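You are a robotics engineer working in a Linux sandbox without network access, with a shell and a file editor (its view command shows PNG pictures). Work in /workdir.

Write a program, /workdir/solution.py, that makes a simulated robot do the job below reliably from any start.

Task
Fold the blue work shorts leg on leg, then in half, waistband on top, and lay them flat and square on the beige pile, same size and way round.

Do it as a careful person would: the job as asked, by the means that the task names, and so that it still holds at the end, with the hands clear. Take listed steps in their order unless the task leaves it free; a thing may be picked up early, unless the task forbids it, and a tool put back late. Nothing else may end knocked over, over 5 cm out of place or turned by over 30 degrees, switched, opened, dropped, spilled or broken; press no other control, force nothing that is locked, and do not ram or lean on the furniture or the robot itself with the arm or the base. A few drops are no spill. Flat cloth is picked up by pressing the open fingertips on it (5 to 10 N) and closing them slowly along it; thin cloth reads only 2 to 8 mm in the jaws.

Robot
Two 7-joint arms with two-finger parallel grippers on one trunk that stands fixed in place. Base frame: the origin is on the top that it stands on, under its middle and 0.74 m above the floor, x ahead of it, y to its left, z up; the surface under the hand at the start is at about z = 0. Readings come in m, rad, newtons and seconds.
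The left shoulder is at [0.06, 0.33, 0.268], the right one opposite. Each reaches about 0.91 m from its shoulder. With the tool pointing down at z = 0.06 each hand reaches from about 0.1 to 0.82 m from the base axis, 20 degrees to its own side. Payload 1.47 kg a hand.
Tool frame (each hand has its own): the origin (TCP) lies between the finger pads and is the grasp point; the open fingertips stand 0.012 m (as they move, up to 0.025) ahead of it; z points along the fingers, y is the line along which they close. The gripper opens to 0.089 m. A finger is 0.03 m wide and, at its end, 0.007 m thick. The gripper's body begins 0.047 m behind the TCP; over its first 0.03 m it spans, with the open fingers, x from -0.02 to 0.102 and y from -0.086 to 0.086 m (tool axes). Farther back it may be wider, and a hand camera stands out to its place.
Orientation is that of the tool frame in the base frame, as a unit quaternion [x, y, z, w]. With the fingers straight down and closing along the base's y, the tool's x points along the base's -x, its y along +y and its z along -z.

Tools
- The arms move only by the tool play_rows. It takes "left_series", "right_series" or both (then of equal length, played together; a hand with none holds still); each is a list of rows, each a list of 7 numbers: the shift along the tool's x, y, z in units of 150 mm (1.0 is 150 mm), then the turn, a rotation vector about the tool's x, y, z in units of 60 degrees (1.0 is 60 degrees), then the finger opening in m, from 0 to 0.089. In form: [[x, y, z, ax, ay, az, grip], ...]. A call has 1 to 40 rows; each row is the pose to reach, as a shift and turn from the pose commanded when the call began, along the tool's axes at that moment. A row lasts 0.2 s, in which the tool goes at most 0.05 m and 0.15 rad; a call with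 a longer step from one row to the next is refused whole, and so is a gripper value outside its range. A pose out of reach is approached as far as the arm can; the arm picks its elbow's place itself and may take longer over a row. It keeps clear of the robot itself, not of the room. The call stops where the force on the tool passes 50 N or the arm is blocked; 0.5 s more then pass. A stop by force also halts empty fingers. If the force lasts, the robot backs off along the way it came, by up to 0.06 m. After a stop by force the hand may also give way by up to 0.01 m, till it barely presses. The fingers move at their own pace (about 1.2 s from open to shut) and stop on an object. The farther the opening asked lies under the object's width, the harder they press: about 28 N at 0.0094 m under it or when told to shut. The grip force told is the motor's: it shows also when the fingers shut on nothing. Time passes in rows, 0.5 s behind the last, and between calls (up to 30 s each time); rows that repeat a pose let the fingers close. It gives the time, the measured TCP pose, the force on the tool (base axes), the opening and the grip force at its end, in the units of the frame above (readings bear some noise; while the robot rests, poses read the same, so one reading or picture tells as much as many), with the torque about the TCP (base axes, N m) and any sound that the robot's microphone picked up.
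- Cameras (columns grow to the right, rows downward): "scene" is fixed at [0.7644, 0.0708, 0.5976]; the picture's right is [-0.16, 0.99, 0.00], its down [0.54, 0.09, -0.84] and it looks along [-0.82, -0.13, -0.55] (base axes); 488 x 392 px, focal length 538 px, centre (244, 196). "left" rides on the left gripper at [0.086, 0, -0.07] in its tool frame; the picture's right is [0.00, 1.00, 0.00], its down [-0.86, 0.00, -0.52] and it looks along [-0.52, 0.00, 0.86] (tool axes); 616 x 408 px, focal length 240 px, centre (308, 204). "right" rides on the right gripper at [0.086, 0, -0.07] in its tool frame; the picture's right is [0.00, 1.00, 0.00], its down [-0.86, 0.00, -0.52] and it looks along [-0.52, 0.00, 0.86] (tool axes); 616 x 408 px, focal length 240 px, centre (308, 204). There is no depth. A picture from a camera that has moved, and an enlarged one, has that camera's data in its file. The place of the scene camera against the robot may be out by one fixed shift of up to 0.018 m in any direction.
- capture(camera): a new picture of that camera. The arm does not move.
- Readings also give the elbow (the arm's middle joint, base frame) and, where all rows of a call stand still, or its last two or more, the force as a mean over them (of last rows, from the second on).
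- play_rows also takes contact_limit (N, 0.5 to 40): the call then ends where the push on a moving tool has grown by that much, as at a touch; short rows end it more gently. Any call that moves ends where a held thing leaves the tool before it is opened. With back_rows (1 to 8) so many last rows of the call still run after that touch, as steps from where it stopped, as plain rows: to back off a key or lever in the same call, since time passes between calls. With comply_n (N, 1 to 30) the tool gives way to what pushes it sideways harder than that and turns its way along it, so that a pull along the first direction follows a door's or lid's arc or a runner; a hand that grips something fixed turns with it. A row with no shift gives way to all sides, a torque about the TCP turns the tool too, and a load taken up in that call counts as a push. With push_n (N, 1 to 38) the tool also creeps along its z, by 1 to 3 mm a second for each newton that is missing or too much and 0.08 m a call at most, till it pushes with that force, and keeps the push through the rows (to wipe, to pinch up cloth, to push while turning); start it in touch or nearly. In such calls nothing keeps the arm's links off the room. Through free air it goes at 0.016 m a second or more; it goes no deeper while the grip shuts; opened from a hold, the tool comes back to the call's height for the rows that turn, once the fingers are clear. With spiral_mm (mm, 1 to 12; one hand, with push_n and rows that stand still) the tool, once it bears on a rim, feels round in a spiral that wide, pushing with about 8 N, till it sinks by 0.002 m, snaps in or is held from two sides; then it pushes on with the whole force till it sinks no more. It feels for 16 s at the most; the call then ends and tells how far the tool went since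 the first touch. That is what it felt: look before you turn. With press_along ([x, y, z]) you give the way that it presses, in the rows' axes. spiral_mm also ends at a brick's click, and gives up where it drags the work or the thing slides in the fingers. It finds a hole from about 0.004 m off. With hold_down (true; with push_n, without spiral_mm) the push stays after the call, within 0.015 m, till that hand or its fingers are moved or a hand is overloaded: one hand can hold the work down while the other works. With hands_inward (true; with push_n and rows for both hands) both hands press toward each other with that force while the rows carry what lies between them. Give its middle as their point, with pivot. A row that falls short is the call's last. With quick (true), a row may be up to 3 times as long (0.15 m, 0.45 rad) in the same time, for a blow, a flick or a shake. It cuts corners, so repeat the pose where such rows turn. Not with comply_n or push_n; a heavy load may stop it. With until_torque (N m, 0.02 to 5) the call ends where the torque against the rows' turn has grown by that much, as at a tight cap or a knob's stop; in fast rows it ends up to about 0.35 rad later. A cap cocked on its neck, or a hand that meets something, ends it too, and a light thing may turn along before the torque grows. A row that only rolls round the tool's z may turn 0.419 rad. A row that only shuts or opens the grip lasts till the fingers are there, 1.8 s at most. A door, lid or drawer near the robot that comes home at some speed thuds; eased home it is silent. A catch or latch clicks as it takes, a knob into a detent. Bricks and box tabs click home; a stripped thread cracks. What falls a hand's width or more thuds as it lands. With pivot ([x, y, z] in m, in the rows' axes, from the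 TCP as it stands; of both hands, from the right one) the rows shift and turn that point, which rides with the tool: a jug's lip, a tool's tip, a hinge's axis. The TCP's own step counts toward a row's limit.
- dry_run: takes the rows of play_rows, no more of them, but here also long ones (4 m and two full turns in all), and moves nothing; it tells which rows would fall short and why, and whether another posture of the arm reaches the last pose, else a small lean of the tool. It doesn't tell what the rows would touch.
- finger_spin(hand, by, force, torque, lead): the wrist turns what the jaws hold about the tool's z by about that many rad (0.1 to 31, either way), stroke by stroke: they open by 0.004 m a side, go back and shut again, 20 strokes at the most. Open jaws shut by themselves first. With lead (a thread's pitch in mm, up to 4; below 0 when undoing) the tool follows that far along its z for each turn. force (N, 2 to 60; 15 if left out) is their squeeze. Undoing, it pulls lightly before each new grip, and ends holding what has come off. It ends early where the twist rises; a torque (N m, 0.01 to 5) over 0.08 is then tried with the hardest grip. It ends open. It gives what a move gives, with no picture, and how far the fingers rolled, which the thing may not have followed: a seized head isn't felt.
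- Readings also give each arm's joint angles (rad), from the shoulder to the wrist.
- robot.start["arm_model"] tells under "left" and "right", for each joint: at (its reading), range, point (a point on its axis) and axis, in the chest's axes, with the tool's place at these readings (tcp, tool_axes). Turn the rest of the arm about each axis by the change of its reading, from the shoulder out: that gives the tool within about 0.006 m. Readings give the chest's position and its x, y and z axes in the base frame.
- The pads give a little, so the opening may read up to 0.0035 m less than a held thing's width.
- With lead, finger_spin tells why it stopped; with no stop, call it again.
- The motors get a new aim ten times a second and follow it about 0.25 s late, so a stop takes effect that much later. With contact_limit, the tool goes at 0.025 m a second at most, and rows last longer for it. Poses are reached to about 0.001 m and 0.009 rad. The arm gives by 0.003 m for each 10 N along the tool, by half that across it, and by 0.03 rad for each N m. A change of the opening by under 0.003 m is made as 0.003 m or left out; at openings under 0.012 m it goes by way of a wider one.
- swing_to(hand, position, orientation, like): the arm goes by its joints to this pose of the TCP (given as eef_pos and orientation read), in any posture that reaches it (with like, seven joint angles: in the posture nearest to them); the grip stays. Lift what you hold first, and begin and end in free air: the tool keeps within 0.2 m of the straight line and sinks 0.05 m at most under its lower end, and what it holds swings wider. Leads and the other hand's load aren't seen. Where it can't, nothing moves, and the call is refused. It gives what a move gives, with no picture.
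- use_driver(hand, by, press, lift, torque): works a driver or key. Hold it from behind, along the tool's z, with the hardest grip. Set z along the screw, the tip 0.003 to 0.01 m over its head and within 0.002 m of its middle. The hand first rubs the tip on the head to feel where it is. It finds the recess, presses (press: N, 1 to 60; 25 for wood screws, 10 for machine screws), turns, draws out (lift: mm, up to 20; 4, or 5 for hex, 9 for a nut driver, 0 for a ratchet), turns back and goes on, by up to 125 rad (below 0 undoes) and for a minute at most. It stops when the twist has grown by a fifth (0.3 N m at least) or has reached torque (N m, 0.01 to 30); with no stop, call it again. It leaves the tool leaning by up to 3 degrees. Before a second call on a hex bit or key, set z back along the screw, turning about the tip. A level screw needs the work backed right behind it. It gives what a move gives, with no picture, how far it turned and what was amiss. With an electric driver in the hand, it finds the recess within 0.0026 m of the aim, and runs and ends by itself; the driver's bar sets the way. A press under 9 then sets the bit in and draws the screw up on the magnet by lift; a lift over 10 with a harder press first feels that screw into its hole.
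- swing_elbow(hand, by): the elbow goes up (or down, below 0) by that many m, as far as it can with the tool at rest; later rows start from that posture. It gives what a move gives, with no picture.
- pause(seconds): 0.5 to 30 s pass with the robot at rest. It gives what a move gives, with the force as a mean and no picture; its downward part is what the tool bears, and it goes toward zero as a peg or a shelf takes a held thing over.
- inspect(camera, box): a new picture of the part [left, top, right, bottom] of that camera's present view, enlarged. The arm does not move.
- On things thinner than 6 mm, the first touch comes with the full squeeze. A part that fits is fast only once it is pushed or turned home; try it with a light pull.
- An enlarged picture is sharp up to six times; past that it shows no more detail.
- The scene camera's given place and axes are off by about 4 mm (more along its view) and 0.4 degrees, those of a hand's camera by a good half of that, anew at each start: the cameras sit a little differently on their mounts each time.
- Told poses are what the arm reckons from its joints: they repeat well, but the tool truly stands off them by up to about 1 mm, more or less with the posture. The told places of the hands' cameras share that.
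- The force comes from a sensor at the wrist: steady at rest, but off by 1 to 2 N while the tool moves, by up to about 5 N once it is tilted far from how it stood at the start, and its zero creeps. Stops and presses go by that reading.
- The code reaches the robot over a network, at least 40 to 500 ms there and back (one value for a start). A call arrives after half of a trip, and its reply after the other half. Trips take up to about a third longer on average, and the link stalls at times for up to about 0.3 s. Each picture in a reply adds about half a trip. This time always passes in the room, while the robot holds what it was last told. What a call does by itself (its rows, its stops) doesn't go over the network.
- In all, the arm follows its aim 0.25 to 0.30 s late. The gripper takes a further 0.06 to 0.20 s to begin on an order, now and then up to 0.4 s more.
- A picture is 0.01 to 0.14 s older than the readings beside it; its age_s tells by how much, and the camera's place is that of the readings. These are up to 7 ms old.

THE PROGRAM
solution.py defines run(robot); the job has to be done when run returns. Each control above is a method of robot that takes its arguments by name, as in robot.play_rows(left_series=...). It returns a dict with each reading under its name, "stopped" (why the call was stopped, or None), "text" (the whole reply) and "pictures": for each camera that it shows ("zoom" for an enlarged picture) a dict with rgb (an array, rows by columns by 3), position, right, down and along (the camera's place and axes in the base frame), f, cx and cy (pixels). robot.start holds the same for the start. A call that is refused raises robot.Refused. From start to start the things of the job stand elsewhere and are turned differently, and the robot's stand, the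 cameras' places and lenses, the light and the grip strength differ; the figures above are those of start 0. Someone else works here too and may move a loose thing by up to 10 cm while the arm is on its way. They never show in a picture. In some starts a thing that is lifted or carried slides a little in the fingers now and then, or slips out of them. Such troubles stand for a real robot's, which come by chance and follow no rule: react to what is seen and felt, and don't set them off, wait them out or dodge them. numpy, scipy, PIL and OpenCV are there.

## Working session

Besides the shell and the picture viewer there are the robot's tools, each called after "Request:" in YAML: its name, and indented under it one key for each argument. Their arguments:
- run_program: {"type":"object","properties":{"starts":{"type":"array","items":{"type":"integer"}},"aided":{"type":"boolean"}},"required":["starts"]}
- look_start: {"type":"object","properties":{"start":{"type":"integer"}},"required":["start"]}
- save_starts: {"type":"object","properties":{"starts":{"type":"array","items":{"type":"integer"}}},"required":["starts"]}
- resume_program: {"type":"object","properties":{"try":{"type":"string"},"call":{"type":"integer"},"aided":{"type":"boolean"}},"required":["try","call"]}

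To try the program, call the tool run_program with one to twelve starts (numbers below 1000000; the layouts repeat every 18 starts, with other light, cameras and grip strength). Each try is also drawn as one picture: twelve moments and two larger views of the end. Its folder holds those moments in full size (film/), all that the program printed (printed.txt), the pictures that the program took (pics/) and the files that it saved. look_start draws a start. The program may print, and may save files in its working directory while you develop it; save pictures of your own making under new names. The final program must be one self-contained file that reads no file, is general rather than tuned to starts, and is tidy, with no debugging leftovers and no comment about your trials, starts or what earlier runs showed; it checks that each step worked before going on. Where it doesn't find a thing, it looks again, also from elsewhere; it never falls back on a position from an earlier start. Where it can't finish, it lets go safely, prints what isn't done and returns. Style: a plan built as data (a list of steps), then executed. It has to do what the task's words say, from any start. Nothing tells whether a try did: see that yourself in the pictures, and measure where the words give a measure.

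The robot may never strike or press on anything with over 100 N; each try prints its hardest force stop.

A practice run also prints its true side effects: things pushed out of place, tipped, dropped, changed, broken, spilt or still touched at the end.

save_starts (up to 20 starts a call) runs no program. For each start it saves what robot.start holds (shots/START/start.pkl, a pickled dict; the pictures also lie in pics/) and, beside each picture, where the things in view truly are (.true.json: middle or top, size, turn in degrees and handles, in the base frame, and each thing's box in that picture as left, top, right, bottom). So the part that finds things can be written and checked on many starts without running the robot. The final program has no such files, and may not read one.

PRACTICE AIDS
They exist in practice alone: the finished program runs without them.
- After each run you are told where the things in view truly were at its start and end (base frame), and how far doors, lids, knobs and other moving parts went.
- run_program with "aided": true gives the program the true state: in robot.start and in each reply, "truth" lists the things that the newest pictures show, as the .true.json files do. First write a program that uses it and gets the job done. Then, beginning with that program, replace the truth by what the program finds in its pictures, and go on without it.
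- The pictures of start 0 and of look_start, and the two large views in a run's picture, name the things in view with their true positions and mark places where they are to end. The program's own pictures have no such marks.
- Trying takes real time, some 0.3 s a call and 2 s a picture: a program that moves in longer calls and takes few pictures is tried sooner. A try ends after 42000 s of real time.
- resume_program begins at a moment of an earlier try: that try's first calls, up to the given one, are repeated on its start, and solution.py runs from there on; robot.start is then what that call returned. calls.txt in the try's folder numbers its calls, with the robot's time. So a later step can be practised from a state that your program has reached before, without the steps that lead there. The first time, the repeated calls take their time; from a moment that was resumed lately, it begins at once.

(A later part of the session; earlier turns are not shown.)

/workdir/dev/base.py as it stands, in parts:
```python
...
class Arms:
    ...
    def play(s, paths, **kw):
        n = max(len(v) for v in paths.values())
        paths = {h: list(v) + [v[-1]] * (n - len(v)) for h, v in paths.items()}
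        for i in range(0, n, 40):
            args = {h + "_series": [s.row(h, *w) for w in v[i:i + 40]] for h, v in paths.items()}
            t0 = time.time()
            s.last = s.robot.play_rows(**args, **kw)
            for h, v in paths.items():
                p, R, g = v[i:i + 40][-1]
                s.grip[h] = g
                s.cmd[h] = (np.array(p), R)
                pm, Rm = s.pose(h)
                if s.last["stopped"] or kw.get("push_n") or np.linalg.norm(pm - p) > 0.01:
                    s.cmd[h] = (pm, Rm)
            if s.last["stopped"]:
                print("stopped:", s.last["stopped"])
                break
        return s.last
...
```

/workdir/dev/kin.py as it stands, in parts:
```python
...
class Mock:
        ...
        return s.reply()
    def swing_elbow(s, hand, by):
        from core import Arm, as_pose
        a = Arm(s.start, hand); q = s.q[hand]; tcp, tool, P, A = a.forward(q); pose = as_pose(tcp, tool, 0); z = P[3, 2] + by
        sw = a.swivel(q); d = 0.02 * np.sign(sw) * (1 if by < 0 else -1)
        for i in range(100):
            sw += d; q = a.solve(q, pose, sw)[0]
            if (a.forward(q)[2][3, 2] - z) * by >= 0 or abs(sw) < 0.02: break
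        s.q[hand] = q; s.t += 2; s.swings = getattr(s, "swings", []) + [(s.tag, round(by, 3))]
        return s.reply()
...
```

Request:
run_program:
  starts: [720,721,722,723,725,726,729,732,734,736,737,738]
  aided: false

```text
start 720: the program ran to its end; ended at 643 s after 291 calls; force stops 0; side effects: none; picture: runs/025_start720/film.png
truly, at the start (base frame, m): blue work shorts middle [0.244, -0.018, 0.027], its own corners (two of the hem, then the upper outer ends) [[0.284, -0.059, 0.002], [0.29, 0.065, 0.001], [0.288, 0.008, 0.013], [0.333, -0.027, 0.001]], the middle of its top edge [0.282, 0.12, 0.034], 24% lying open; folded beige work shorts middle [0.309, -0.406, 0.024], turned -91.0 degrees; folded beige work shorts middle [0.301, -0.406, 0.008], turned -94.0 degrees; leaflet middle [0.761, 0.125, 0.133], turned 90.0 degrees
truly, at the end (base frame, m): blue work shorts middle [0.293, -0.384, 0.042], its own corners (two of the hem, then the upper outer ends) [[0.32, -0.511, 0.033], [0.352, -0.558, 0.043], [0.434, -0.445, 0.044], [0.418, -0.435, 0.079]], the middle of its top edge [0.456, -0.272, 0.045], 30% lying open; folded beige work shorts middle [0.309, -0.406, 0.024], turned -91.0 degrees; folded beige work shorts middle [0.301, -0.406, 0.008], turned -94.0 degrees
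0 s: find the pile and the shorts
12 s: unfold the shorts in the air
67 s: spread them with the waistband flat
94 s: lay them flat by the waistband
133 s: fold leg on leg
180 s: fold them in half and lay them on the pile
204 s: check that they lie square on the pile
size and edges are within 2.2 cm of the pile's; the shorts overhang it by 1.5 cm
trouble: the shorts do not match the pile
213 s: unfold the shorts in the air
284 s: spread them with the waistband flat
308 s: lay them flat by the waistband
trouble: the waistband does not lie flat
361 s: unfold the shorts in the air
390 s: spread them with the waistband flat
trouble: the waistband does not lie flat
419 s: unfold the shorts in the air
488 s: spread them with the waistband flat
517 s: lay them flat by the waistband
560 s: fold leg on leg
610 s: fold them in half and lay them on the pile
636 s: check that they lie square on the pile
size and edges are within 0.7 cm of the pile's; the shorts overhang it by 0.4 cm
Done: the shorts lie folded on the pile.

start 721: the program ran to its end; ended at 1219 s after 579 calls; force stops 0; side effects: none; picture: runs/025_start721/film.png
truly, at the start (base frame, m): blue work shorts middle [0.359, -0.054, 0.027], its own corners (two of the hem, then the upper outer ends) [[0.335, -0.002, 0.001], [0.289, -0.118, 0.001], [0.31, -0.064, 0.013], [0.279, -0.017, 0.001]], the middle of its top edge [0.278, -0.172, 0.034], 24% lying open
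truly, at the end (base frame, m): blue work shorts middle [0.396, 0.355, 0.044], its own corners (two of the hem, then the upper outer ends) [[0.343, 0.494, 0.039], [0.312, 0.534, 0.018], [0.262, 0.405, 0.055], [0.279, 0.384, 0.057]], the middle of its top edge [0.246, 0.234, 0.054], 30% lying open; folded beige work shorts middle [0.38, 0.378, 0.024], turned 85.0 degrees; folded beige work shorts middle [0.388, 0.373, 0.008], turned 82.0 degrees
0 s: find the pile and the shorts
11 s: unfold the shorts in the air
54 s: spread them with the waistband flat
trouble: the waistband does not lie flat
85 s: unfold the shorts in the air
133 s: spread them with the waistband flat
trouble: the waistband does not lie flat
160 s: lay them flat by the waistband
trouble: the waistband does not lie flat
232 s: unfold the shorts in the air
256 s: spread them with the waistband flat
282 s: lay them flat by the waistband
316 s: fold leg on leg
trouble: the cloth lies in ridges
369 s: unfold the shorts in the air
395 s: spread them with the waistband flat
419 s: lay them flat by the waistband
454 s: fold leg on leg
525 s: fold them in half and lay them on the pile
550 s: check that they lie square on the pile
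size and edges are within 2.4 cm of the pile's; the shorts overhang it by 0.5 cm
trouble: the shorts do not match the pile
558 s: unfold the shorts in the air
606 s: spread them with the waistband flat
631 s: lay them flat by the waistband
667 s: fold leg on leg
717 s: fold them in half and lay them on the pile
740 s: check that they lie square on the pile
size and edges are within 2.9 cm of the pile's; the shorts overhang it by 0.0 cm
trouble: the shorts do not match the pile
748 s: unfold the shorts in the air
trouble: the hem corners were not found
819 s: unfold the shorts in the air
867 s: spread them with the waistband flat
891 s: lay them flat by the waistband
927 s: fold leg on leg
976 s: fold them in half and lay them on the pile
1002 s: check that they lie square on the pile
size and edges are within 2.7 cm of the pile's; the shorts overhang it by 0.2 cm
trouble: the shorts do not match the pile
1010 s: unfold the shorts in the air
1073 s: spread them with the waistband flat
1098 s: lay them flat by the waistband
1136 s: fold leg on leg
1189 s: fold them in half and lay them on the pile
1213 s: check that they lie square on the pile
size and edges are within 1.3 cm of the pile's; the shorts overhang it by 0.6 cm
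Done: the shorts lie folded on the pile.

start 722: the program ran to its end; ended at 243 s after 94 calls; force stops 0; side effects: none; picture: runs/025_start722/film.png
truly, at the start (base frame, m): blue work shorts middle [0.183, -0.095, 0.027], its own corners (two of the hem, then the upper outer ends) [[0.177, -0.037, 0.002], [0.096, -0.132, 0.001], [0.133, -0.088, 0.013], [0.119, -0.033, 0.001]], the middle of its top edge [0.069, -0.18, 0.033], 24% lying open; folded beige work shorts middle [0.482, 0.339, 0.024], turned 63.0 degrees; folded beige work shorts middle [0.484, 0.324, 0.008], turned 61.0 degrees
truly, at the end (base frame, m): blue work shorts middle [0.494, 0.314, 0.043], its own corners (two of the hem, then the upper outer ends) [[0.517, 0.466, 0.033], [0.485, 0.5, 0.041], [0.395, 0.429, 0.049], [0.403, 0.418, 0.054]], the middle of its top edge [0.305, 0.27, 0.054], 30% lying open; folded beige work shorts middle [0.482, 0.339, 0.024], turned 64.0 degrees; folded beige work shorts middle [0.484, 0.324, 0.008], turned 61.0 degrees
0 s: find the pile and the shorts
21 s: unfold the shorts in the air
75 s: spread them with the waistband flat
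104 s: lay them flat by the waistband
148 s: fold leg on leg
207 s: fold them in half and lay them on the pile
235 s: check that they lie square on the pile
size and edges are within 1.0 cm of the pile's; the shorts overhang it by 0.2 cm
Done: the shorts lie folded on the pile.

start 723: the program ran to its end; ended at 273 s after 115 calls; force stops 0; side effects: none; picture: runs/025_start723/film.png
truly, at the start (base frame, m): blue work shorts middle [0.342, -0.21, 0.027], its own corners (two of the hem, then the upper outer ends) [[0.296, -0.174, 0.002], [0.308, -0.298, 0.001], [0.302, -0.24, 0.013], [0.253, -0.213, 0.001]], the middle of its top edge [0.323, -0.351, 0.034], 24% lying open; folded beige work shorts middle [0.342, 0.203, 0.024], turned 98.0 degrees; folded beige work shorts middle [0.348, 0.2, 0.008], turned 96.0 degrees
truly, at the end (base frame, m): blue work shorts middle [0.364, 0.182, 0.042], its own corners (two of the hem, then the upper outer ends) [[0.304, 0.318, 0.034], [0.268, 0.346, 0.046], [0.216, 0.228, 0.051], [0.213, 0.186, 0.064]], the middle of its top edge [0.229, 0.034, 0.041], 31% lying open; folded beige work shorts middle [0.342, 0.203, 0.024], turned 98.0 degrees; folded beige work shorts middle [0.349, 0.2, 0.008], turned 96.0 degrees
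0 s: find the pile and the shorts
19 s: unfold the shorts in the air
83 s: spread them with the waistband flat
117 s: lay them flat by the waistband
177 s: fold leg on leg
233 s: fold them in half and lay them on the pile
265 s: check that they lie square on the pile
size and edges are within 0.7 cm of the pile's; the shorts overhang it by 0.7 cm
Done: the shorts lie folded on the pile.

start 725: the program ran to its end; ended at 241 s after 105 calls; force stops 0; side effects: none; picture: runs/025_start725/film.png
truly, at the start (base frame, m): blue work shorts middle [0.255, -0.176, 0.027], its own corners (two of the hem, then the upper outer ends) [[0.216, -0.134, 0.002], [0.207, -0.258, 0.001], [0.21, -0.2, 0.013], [0.166, -0.165, 0.001]], the middle of its top edge [0.214, -0.313, 0.033], 24% lying open; folded beige work shorts middle [0.359, 0.24, 0.024], turned 100.0 degrees; folded beige work shorts middle [0.365, 0.236, 0.008], turned 98.0 degrees
truly, at the end (base frame, m): blue work shorts middle [0.379, 0.222, 0.043], its own corners (two of the hem, then the upper outer ends) [[0.308, 0.341, 0.034], [0.281, 0.361, 0.034], [0.228, 0.242, 0.049], [0.239, 0.236, 0.057]], the middle of its top edge [0.265, 0.063, 0.056], 29% lying open; folded beige work shorts middle [0.36, 0.24, 0.024], turned 100.0 degrees; folded beige work shorts middle [0.365, 0.236, 0.008], turned 98.0 degrees
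0 s: find the pile and the shorts
17 s: unfold the shorts in the air
75 s: spread them with the waistband flat
104 s: lay them flat by the waistband
152 s: fold leg on leg
204 s: fold them in half and lay them on the pile
234 s: check that they lie square on the pile
size and edges are within 1.4 cm of the pile's; the shorts overhang it by 0.2 cm
Done: the shorts lie folded on the pile.

start 726: the program ran to its end; ended at 1343 s after 747 calls; force stops 0; side effects: none; picture: runs/025_start726/film.png
truly, at the start (base frame, m): blue work shorts middle [0.318, -0.282, 0.027], its own corners (two of the hem, then the upper outer ends) [[0.27, -0.25, 0.001], [0.291, -0.372, 0.001], [0.281, -0.315, 0.013], [0.23, -0.291, 0.001]], the middle of its top edge [0.31, -0.424, 0.034], 24% lying open; folded beige work shorts middle [0.357, 0.121, 0.024], turned 109.0 degrees; folded beige work shorts middle [0.368, 0.112, 0.008], turned 106.0 degrees
truly, at the end (base frame, m): blue work shorts middle [0.353, -0.285, 0.035], its own corners (two of the hem, then the upper outer ends) [[0.323, -0.303, 0.001], [0.404, -0.298, 0.088], [0.442, -0.211, 0.02], [0.424, -0.292, 0.001]], the middle of its top edge [0.439, -0.378, 0.002], 19% lying open; folded beige work shorts middle [0.357, 0.121, 0.024], turned 109.0 degrees; folded beige work shorts middle [0.368, 0.112, 0.008], turned 106.0 degrees
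tband flat
trouble: the waistband does not lie flat
113 s: unfold the shorts in the air
151 s: spread them with the waistband flat
trouble: the waistband does not lie flat
184 s: unfold the shorts in the air
217 s: spread them with the waistband flat
trouble: the waistband does not lie flat
250 s: unfold the shorts in the air
284 s: spread them with the waistband flat
trouble: the waistband does not lie flat
318 s: unfold the shorts in the air
354 s: spread them with the waistband flat
384 s: lay them flat by the waistband
429 s: fold leg on leg
477 s: fold them in half and lay them on the pile
508 s: check that they lie square on the pile
size and edges are within 2.1 cm of the pile's; the shorts overhang it by 1.1 cm
trouble: the shorts do not match the pile
519 s: unfold the shorts in the air
trouble: the hem corners were not found
609 s: unfold the shorts in the air
trouble: the cloth slipped out
684 s: unfold the shorts in the air
trouble: a hand fell short of its place
724 s: unfold the shorts in the air
trouble: a hand fell short of its place
762 s: unfold the shorts in the air
trouble: a hand fell short of its place
798 s: unfold the shorts in the air
trouble: a hand fell short of its place
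835 s: unfold the shorts in the air
trouble: a hand fell short of its place
872 s: unfold the shorts in the air
trouble: a hand fell short of its place
907 s: unfold the shorts in the air
trouble: a hand fell short of its place
941 s: unfold the shorts in the air
trouble: a hand fell short of its place
979 s: unfold the shorts in the air
trouble: a hand fell short of its place
1013 s: unfold the shorts in the air
trouble: a hand fell short of its place
1050 s: unfold the shorts in the air
trouble: a hand fell short of its place
1087 s: unfold the shorts in the air
trouble: a hand fell short of its place
1121 s: unfold the shorts in the air
trouble: a hand fell short of its place
1156 s: unfold the shorts in the air
trouble: a hand fell short of its place
1190 s: unfold the shorts in the air
trouble: a hand fell short of its place
1227 s: unfold the shorts in the air
trouble: a hand fell short of its place
1262 s: unfold the shorts in the air
trouble: a hand fell short of its place
1299 s: unfold the shorts in the air
trouble: a hand fell short of its place
Not done: unfold the shorts in the air; spread them with the waistband flat; lay them flat by the waistband; fold leg on leg; fold them in half and lay them on the pile; check that they lie square on the pile

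start 729: the program ran to its end; ended at 230 s after 111 calls; force stops 0; side effects: none; picture: runs/025_start729/film.png
truly, at the start (base frame, m): blue work shorts middle [0.316, -0.31, 0.027], its own corners (two of the hem, then the upper outer ends) [[0.291, -0.259, 0.002], [0.248, -0.376, 0.001], [0.267, -0.321, 0.013], [0.235, -0.275, 0.001]], the middle of its top edge [0.239, -0.43, 0.034], 24% lying open; folded beige work shorts middle [0.324, 0.163, 0.024], turned 106.0 degrees; folded beige work shorts middle [0.333, 0.155, 0.008], turned 104.0 degrees
truly, at the end (base frame, m): blue work shorts middle [0.342, 0.144, 0.043], its own corners (two of the hem, then the upper outer ends) [[0.251, 0.269, 0.034], [0.2, 0.251, 0.036], [0.207, 0.159, 0.049], [0.195, 0.155, 0.065]], the middle of its top edge [0.232, -0.017, 0.053], 31% lying open; folded beige work shorts middle [0.324, 0.163, 0.024], turned 106.0 degrees; folded beige work shorts middle [0.333, 0.155, 0.008], turned 104.0 degrees
0 s: find the pile and the shorts
16 s: unfold the shorts in the air
72 s: spread them with the waistband flat
101 s: lay them flat by the waistband
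142 s: fold leg on leg
192 s: fold them in half and lay them on the pile
223 s: check that they lie square on the pile
size and edges are within 1.8 cm of the pile's; the shorts overhang it by 0.4 cm
Done: the shorts lie folded on the pile.

start 732: the program ran to its end; ended at 228 s after 107 calls; force stops 0; side effects: none; picture: runs/025_start732/film.png
truly, at the start (base frame, m): blue work shorts middle [0.333, -0.112, 0.027], its own corners (two of the hem, then the upper outer ends) [[0.293, -0.07, 0.002], [0.286, -0.194, 0.001], [0.289, -0.137, 0.013], [0.244, -0.102, 0.001]], the middle of its top edge [0.293, -0.249, 0.034], 24% lying open
truly, at the end (base frame, m): blue work shorts middle [0.384, 0.338, 0.043], its own corners (two of the hem, then the upper outer ends) [[0.309, 0.473, 0.033], [0.272, 0.494, 0.021], [0.241, 0.375, 0.045], [0.25, 0.37, 0.058]], the middle of its top edge [0.258, 0.2, 0.055], 30% lying open; folded beige work shorts middle [0.365, 0.359, 0.024], turned 95.0 degrees; folded beige work shorts middle [0.372, 0.358, 0.008], turned 92.0 degrees
0 s: find the pile and the shorts
17 s: unfold the shorts in the air
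73 s: spread them with the waistband flat
109 s: lay them flat by the waistband
149 s: fold leg on leg
193 s: fold them in half and lay them on the pile
221 s: check that they lie square on the pile
size and edges are within 1.4 cm of the pile's; the shorts overhang it by 0.0 cm
Done: the shorts lie folded on the pile.

start 734: the program ran to its end; ended at 919 s after 387 calls; force stops 0; side effects: none; picture: runs/025_start734/film.png
truly, at the start (base frame, m): blue work shorts middle [0.182, -0.078, 0.027], its own corners (two of the hem, then the upper outer ends) [[0.175, -0.02, 0.002], [0.095, -0.116, 0.001], [0.132, -0.071, 0.013], [0.117, -0.017, 0.001]], the middle of its top edge [0.068, -0.164, 0.033], 24% lying open; folded beige work shorts middle [0.507, 0.339, 0.024], turned 40.0 degrees; folded beige work shorts middle [0.509, 0.33, 0.008], turned 38.0 degrees
truly, at the end (base frame, m): blue work shorts middle [0.503, 0.309, 0.045], its own corners (two of the hem, then the upper outer ends) [[0.61, 0.453, 0.04], [0.555, 0.43, 0.036], [0.453, 0.418, 0.08], [0.431, 0.428, 0.051]], the middle of its top edge [0.316, 0.348, 0.052], 30% lying open; folded beige work shorts middle [0.506, 0.343, 0.024], turned 38.0 degrees; folded beige work shorts middle [0.509, 0.33, 0.008], turned 38.0 degrees
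0 s: find the pile and the shorts
19 s: unfold the shorts in the air
72 s: spread them with the waistband flat
103 s: lay them flat by the waistband
trouble: the hips do not lie at their full width
145 s: lay them flat by the waistband
188 s: fold leg on leg
trouble: the legs do not lie on each other
249 s: unfold the shorts in the air
302 s: spread them with the waistband flat
333 s: lay them flat by the waistband
trouble: the hips do not lie at their full width
381 s: lay them flat by the waistband
424 s: fold leg on leg
trouble: the legs do not lie on each other
487 s: unfold the shorts in the air
523 s: spread them with the waistband flat
trouble: the waistband does not lie flat
551 s: unfold the shorts in the air
587 s: spread them with the waistband flat
616 s: lay them flat by the waistband
trouble: an end of the waistband is tucked in
619 s: unfold the shorts in the air
675 s: spread them with the waistband flat
701 s: lay them flat by the waistband
740 s: fold leg on leg
trouble: the pinch did not catch the cloth
769 s: lay them flat by the waistband
811 s: fold leg on leg
870 s: fold them in half and lay them on the pile
912 s: check that they lie square on the pile
size and edges are within 0.7 cm of the pile's; the shorts overhang it by 0.7 cm
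Done: the shorts lie folded on the pile.

start 736: the program ran to its end; ended at 562 s after 231 calls; force stops 0; side effects: none; picture: runs/025_start736/film.png
truly, at the start (base frame, m): blue work shorts middle [0.286, -0.116, 0.027], its own corners (two of the hem, then the upper outer ends) [[0.238, -0.085, 0.002], [0.261, -0.207, 0.001], [0.249, -0.15, 0.013], [0.198, -0.127, 0.001]], the middle of its top edge [0.281, -0.258, 0.033], 24% lying open; folded beige work shorts middle [0.375, 0.363, 0.024], turned 80.0 degrees; folded beige work shorts middle [0.379, 0.354, 0.008], turned 78.0 degrees
truly, at the end (base frame, m): blue work shorts middle [0.39, 0.337, 0.043], its own corners (two of the hem, then the upper outer ends) [[0.374, 0.491, 0.033], [0.36, 0.509, 0.053], [0.27, 0.4, 0.042], [0.269, 0.422, 0.052]], the middle of its top edge [0.219, 0.248, 0.059], 30% lying open; folded beige work shorts middle [0.376, 0.364, 0.024], turned 80.0 degrees; folded beige work shorts middle [0.38, 0.354, 0.008], turned 78.0 degrees
0 s: find the pile and the shorts
21 s: unfold the shorts in the air
78 s: spread them with the waistband flat
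109 s: lay them flat by the waistband
trouble: the cloth lies in ridges
163 s: lay them flat by the waistband
206 s: fold leg on leg
259 s: fold them in half and lay them on the pile
286 s: check that they lie square on the pile
size and edges are within 2.3 cm of the pile's; the shorts overhang it by 2.3 cm
trouble: the shorts do not match the pile
296 s: unfold the shorts in the air
354 s: spread them with the waistband flat
381 s: lay them flat by the waistband
trouble: the cloth lies in ridges
431 s: lay them flat by the waistband
475 s: fold leg on leg
526 s: fold them in half and lay them on the pile
554 s: check that they lie square on the pile
size and edges are within 1.1 cm of the pile's; the shorts overhang it by 0.2 cm
Done: the shorts lie folded on the pile.

start 737: the program ran to its end; ended at 290 s after 146 calls; force stops 0; side effects: none; picture: runs/025_start737/film.png
truly, at the start (base frame, m): blue work shorts middle [0.34, -0.195, 0.027], its own corners (two of the hem, then the upper outer ends) [[0.29, -0.166, 0.002], [0.32, -0.287, 0.001], [0.306, -0.231, 0.013], [0.253, -0.211, 0.001]], the middle of its top edge [0.343, -0.337, 0.034], 24% lying open; folded beige work shorts middle [0.345, 0.181, 0.024], turned 89.0 degrees; folded beige work shorts middle [0.353, 0.18, 0.008], turned 86.0 degrees
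truly, at the end (base frame, m): blue work shorts middle [0.361, 0.162, 0.043], its own corners (two of the hem, then the upper outer ends) [[0.302, 0.317, 0.033], [0.285, 0.348, 0.039], [0.216, 0.197, 0.048], [0.232, 0.207, 0.063]], the middle of its top edge [0.223, 0.033, 0.058], 30% lying open; folded beige work shorts middle [0.345, 0.181, 0.024], turned 89.0 degrees; folded beige work shorts middle [0.353, 0.18, 0.008], turned 86.0 degrees
0 s: find the pile and the shorts
15 s: unfold the shorts in the air
87 s: spread them with the waistband flat
117 s: lay them flat by the waistband
trouble: the hips do not lie at their full width
166 s: lay them flat by the waistband
207 s: fold leg on leg
257 s: fold them in half and lay them on the pile
284 s: check that they lie square on the pile
size and edges are within 1.2 cm of the pile's; the shorts overhang it by 0.5 cm
Done: the shorts lie folded on the pile.

start 738: the program ran to its end; ended at 226 s after 96 calls; force stops 0; side effects: none; picture: runs/025_start738/film.png
truly, at the start (base frame, m): blue work shorts middle [0.244, -0.018, 0.027], its own corners (two of the hem, then the upper outer ends) [[0.284, -0.059, 0.002], [0.29, 0.065, 0.001], [0.288, 0.008, 0.013], [0.333, -0.027, 0.001]], the middle of its top edge [0.282, 0.12, 0.034], 24% lying open; folded beige work shorts middle [0.309, -0.406, 0.024], turned -91.0 degrees; folded beige work shorts middle [0.301, -0.406, 0.008], turned -94.0 degrees
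truly, at the end (base frame, m): blue work shorts middle [0.292, -0.383, 0.042], its own corners (two of the hem, then the upper outer ends) [[0.334, -0.524, 0.033], [0.349, -0.557, 0.034], [0.454, -0.425, 0.022], [0.434, -0.43, 0.06]], the middle of its top edge [0.445, -0.251, 0.053], 31% lying open; folded beige work shorts middle [0.309, -0.41, 0.024], turned -89.0 degrees; folded beige work shorts middle [0.301, -0.411, 0.008], turned -92.0 degrees
0 s: find the pile and the shorts
12 s: unfold the shorts in the air
71 s: spread them with the waistband flat
100 s: lay them flat by the waistband
139 s: fold leg on leg
190 s: fold them in half and lay them on the pile
216 s: check that they lie square on the pile
size and edges are within 0.9 cm of the pile's; the shorts overhang it by 0.6 cm
Done: the shorts lie folded on the pile.
```

```bash
cd /workdir && python3 dev/fin.py 025 && cp /tmp/m.png dev/ends_025.png
```

```text
720 s [0.001 0.003] w [ 0.    -0.014] size [ 0.002 -0.014]
721 s [ 0.01  -0.003] w [ 0.003 -0.017] size [-0.014 -0.02 ]
722 s [0.015 0.004] w [ 0.005 -0.014] size [-0.01 -0.02]
723 s [0.005 0.001] w [-0.001 -0.005] size [-0.004 -0.005]
725 s [ 0.011 -0.001] w [ 0.002 -0.02 ] size [-0.012 -0.022]Traceback (most recent call last):
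  File "/workdir/dev/fin.py", line 22, in <module>
    w=np.log((im[...,0]+4.)/(im[...,2]+4.)); m=largest(ndi.binary_opening(w<np.percentile(w,70)-0.35,iterations=2)); e=np.percentile(L[m],[0.1,99.9],axis=0)
                                                                                                                       ~~~~~~~~~~~~~^^^^^^^^^^^^^^^^^^^^^^^^
    return _quantile_unchecked(
        a, q, axis, out, overwrite_input, method, keepdims, weights)
    return _ureduce(a,
                    func=_quantile_ureduce_func,
    ...<5 lines>...
                    overwrite_input=overwrite_input,
                    method=method)
    r = func(a, **kwargs)
    result = _quantile(arr,
                       quantiles=q,
    ...<2 lines>...
                       out=out,
                       weights=wgt)
    slices_having_nans = np.isnan(arr[-1, ...])
                                  ~~~^^^^^^^^^
IndexError: index -1 is out of bounds for axis 0 with size 0
```

View /tmp/m.png

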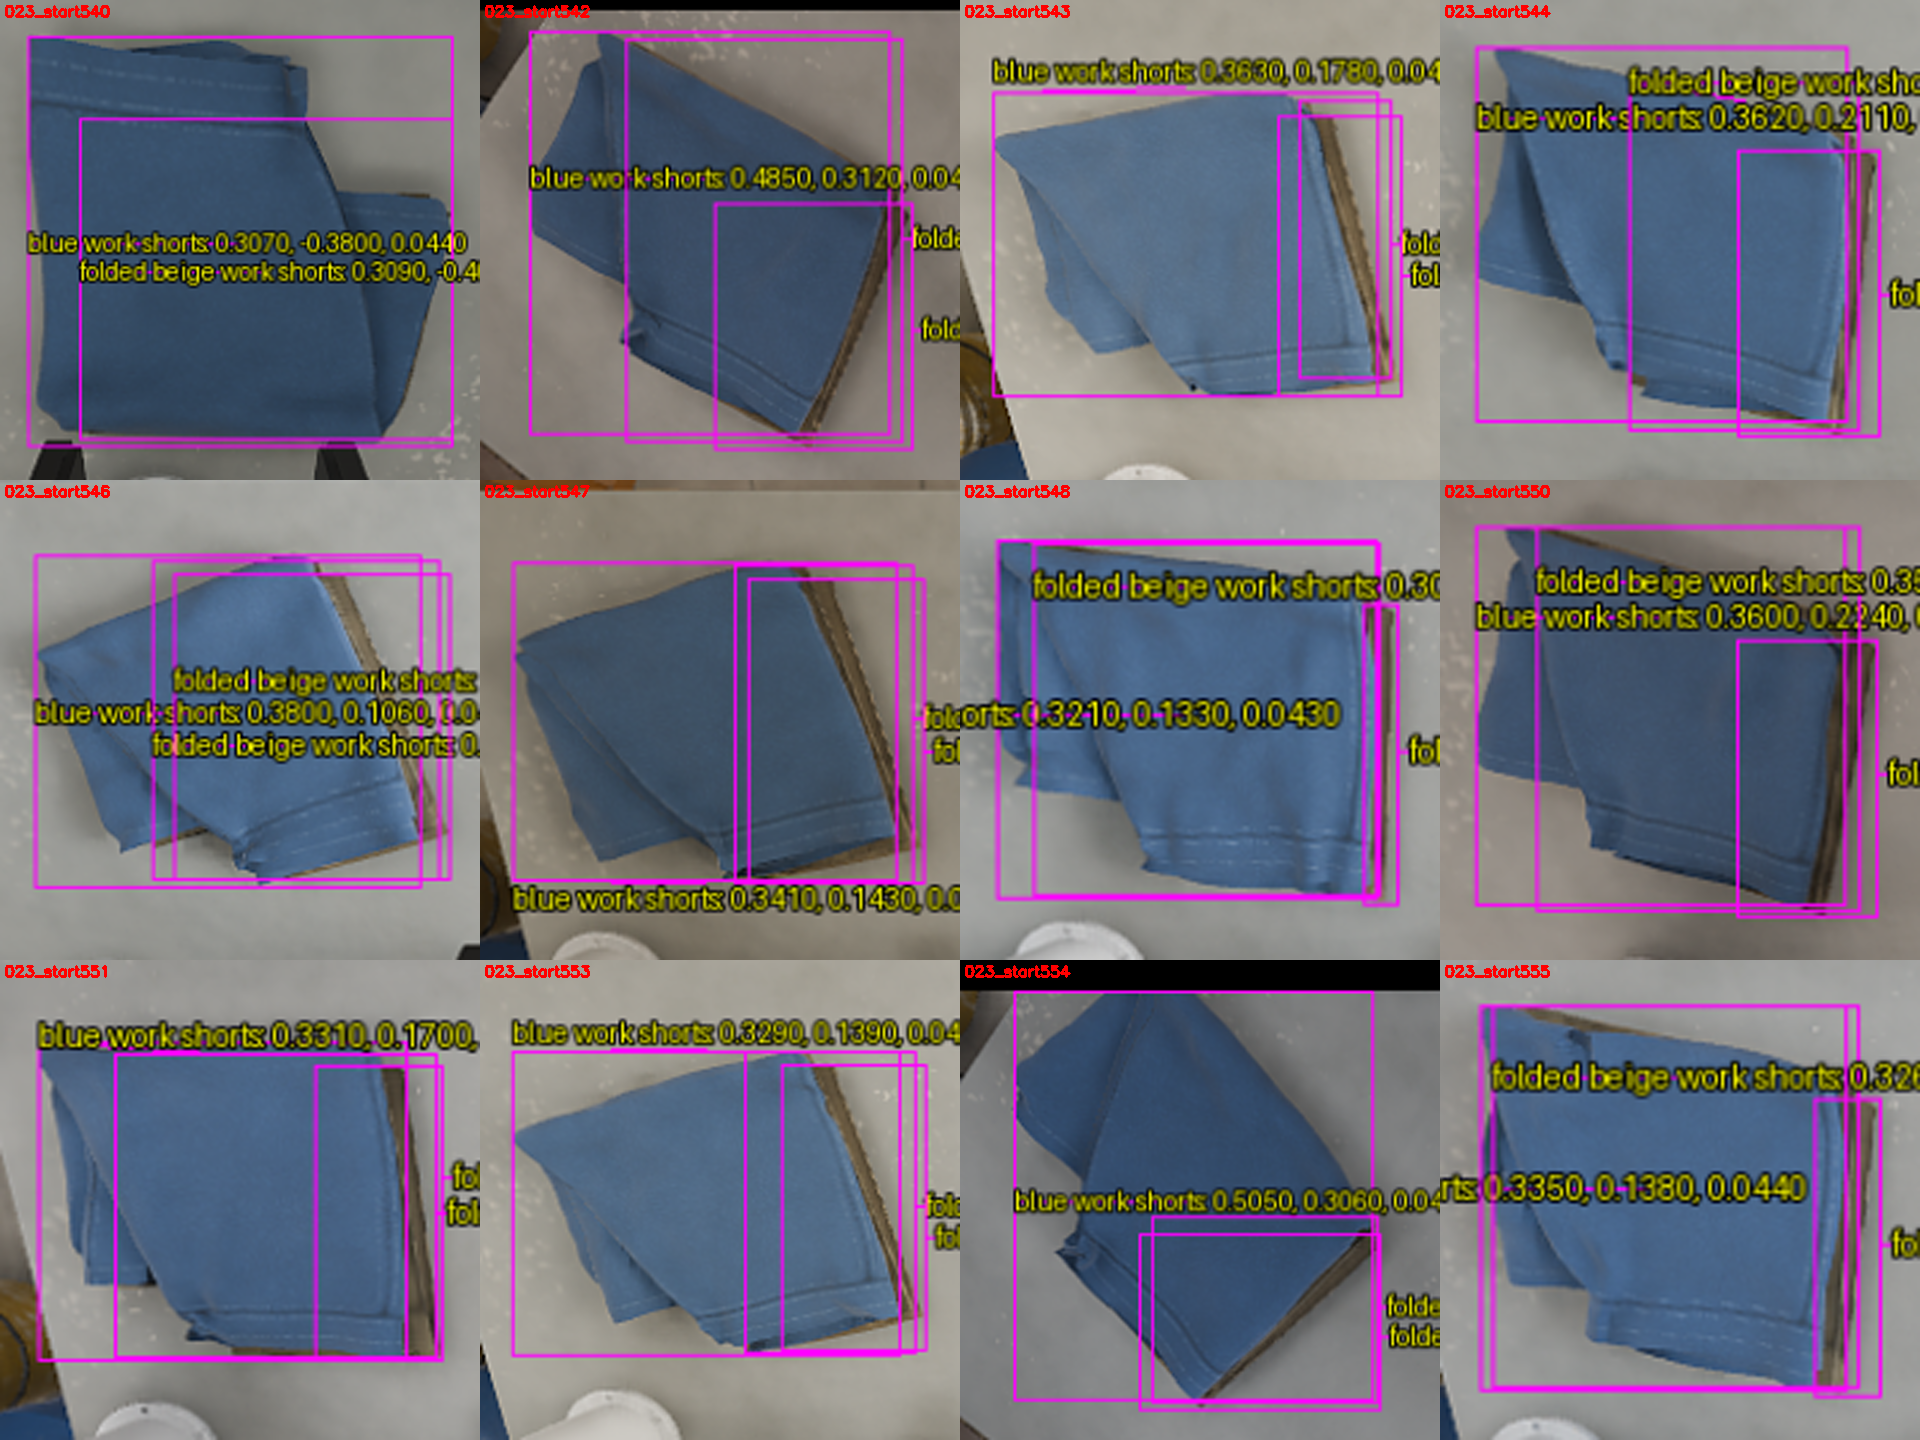

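```bash
cd /workdir && sed -i 's/; e=np.percentile(L\[m\],\[0.1,99.9\],axis=0)/; e=np.percentile(L[m],[0.1,99.9],axis=0) if m.any() else np.zeros((2,2))/' dev/fin.py && python3 dev/fin.py 025 && cp /tmp/m.png dev/ends_025.png; awk '$2>=505 && $2<=805' runs/025_start726/calls.txt | sed 's/play_rows/p/;s/swing_elbow/e/;s/capture/c/;s/ s / /' | paste -sd'|'; head -8 runs/025_start726/printed.txt
```

```text
720 s [0.001 0.003] w [ 0.    -0.014] size [ 0.002 -0.014]
721 s [ 0.01  -0.003] w [ 0.003 -0.017] size [-0.014 -0.02 ]
722 s [0.015 0.004] w [ 0.005 -0.014] size [-0.01 -0.02]
723 s [0.005 0.001] w [-0.001 -0.005] size [-0.004 -0.005]
725 s [ 0.011 -0.001] w [ 0.002 -0.02 ] size [-0.012 -0.022]
726 s [ 0.139 -0.139] w [ 0.158 -0.158] size [-0.278 -0.317]
729 s [-0.    -0.005] w [ 0.006 -0.024] size [-0.005 -0.03 ]
732 s [ 0.019 -0.001] w [ 0.006 -0.018] size [-0.02  -0.024]
734 s [0.009 0.001] w [0.009 0.002] size [-0.008 -0.006]
736 s [ 0.001 -0.004] w [ 0.004 -0.016] size [-0.005 -0.02 ]
737 s [ 0.016 -0.003] w [0.006 0.004] size [-0.019 -0.002]
738 s [0.001 0.001] w [ 0.001 -0.012] size [ 0.    -0.013]
246 506.0 p|247 507.6 p|248 509.6 p|249 512.7 swing_to|250 516.0 swing_to|251 516.2 c|252 516.6 c|253 518.8 p|254 519.0 c|255 519.3 c|256 521.8 swing_to|257 524.6 swing_to|258 527.0 p|259 528.4 p|260 532.1 p|261 536.8 p|262 538.3 e|263 541.7 p|264 541.9 c|265 544.1 p|266 544.3 c|267 545.8 e|268 548.0 p|269 548.2 c|270 550.7 p|271 553.7 p|272 555.3 p|273 558.9 p|274 561.3 p|275 561.6 c|276 564.1 p|277 564.3 c|278 567.6 p|279 567.8 c|280 571.0 p|281 573.2 p|282 574.8 p|283 580.8 p|284 582.2 e|285 583.9 p|286 584.2 c|287 586.0 p|288 586.2 c|289 589.0 p|290 589.2 c|291 592.6 p|292 595.0 p|293 596.5 p|294 601.0 p|295 603.1 p|296 604.1 p|297 606.6 swing_to|298 608.9 swing_to|299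 609.1 c|300 609.5 c|301 612.1 swing_to|302 613.3 p|303 614.7 p|304 619.3 p|305 623.5 p|306 625.1 e|307 627.1 p|308 628.4 e|309 631.0 p|310 631.2 c|311 632.9 e|312 634.6 p|313 634.8 c|314 636.8 p|315 637.0 c|316 640.6 p|317 643.6 p|318 645.4 e|319 650.4 p|320 652.6 p|321 655.0 p|322 655.3 c|323 657.9 p|324 658.1 c|325 660.1 p|326 660.4 c|327 662.6 p|328 668.4 p|329 670.1 e|330 676.1 p|331 678.3 p|332 682.9 swing_to|333 684.3 p|334 686.0 e|335 688.1 p|336 689.5 e|337 690.9 p|338 692.4 p|339 692.6 c|340 694.1 p|341 695.7 e|342 697.0 p|343 698.7 e|344 699.9 p|345 700.1 c|346 701.8 e|347 703.9 p|348 705.3 e|349 707.9 p|350 708.1 c|351 710.0 p|352 711.6 e|353 713.0 p|354 714.5 p|355 716.6 p|356 717.6 p|357 722.2 swing_to|358 723.5 p|359 725.2 e|360 727.4 p|361 728.7 e|362 730.9 p|363 732.4 p|364 732.6 c|365 735.0 p|366 736.5 e|367 737.9 p|368 739.6 e|369 740.9 p|370 741.2 c|371 742.7 p|372 744.6 e|373 746.6 p|374 746.8 c|375 749.3 p|376 751.0 e|377 753.0 p|378 754.5 p|379 756.0 p|380 757.0 p|381 760.9 swing_to|382 762.3 p|383 764.0 e|384 766.2 p|385 767.6 e|386 769.0 p|387 770.4 p|388 770.6 c|389 772.3 p|390 774.0 e|391 775.2 p|392 776.9 e|393 778.1 p|394 778.3 c|395 780.0 p|396 782.1 e|397 784.0 p|398 784.2 c|399 785.9 p|400 787.6 e|401 789.0 p|402 790.5 p|403 792.3 p|404 793.3 p|405 797.1 swing_to|406 798.5 p|407 800.1 e|408 802.3 p|409 803.6 e|410 805.0 p
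0 s: find the pile and the shorts
17 s: unfold the shorts in the air
78 s: spread them with the waistband flat
trouble: the waistband does not lie flat
113 s: unfold the shorts in the air
151 s: spread them with the waistband flat
trouble: the waistband does not lie flat
184 s: unfold the shorts in the air/workdir/dev/fin.py:24: RuntimeWarning: divide by zero encountered in scalar divide
  im=np.clip(im*(210/np.percentile(im[...,2],90)),0,255).astype(np.uint8)
/workdir/dev/fin.py:24: RuntimeWarning: invalid value encountered in multiply
  im=np.clip(im*(210/np.percentile(im[...,2],90)),0,255).astype(np.uint8)
/workdir/dev/fin.py:24: RuntimeWarning: invalid value encountered in cast
  im=np.clip(im*(210/np.percentile(im[...,2],90)),0,255).astype(np.uint8)
```

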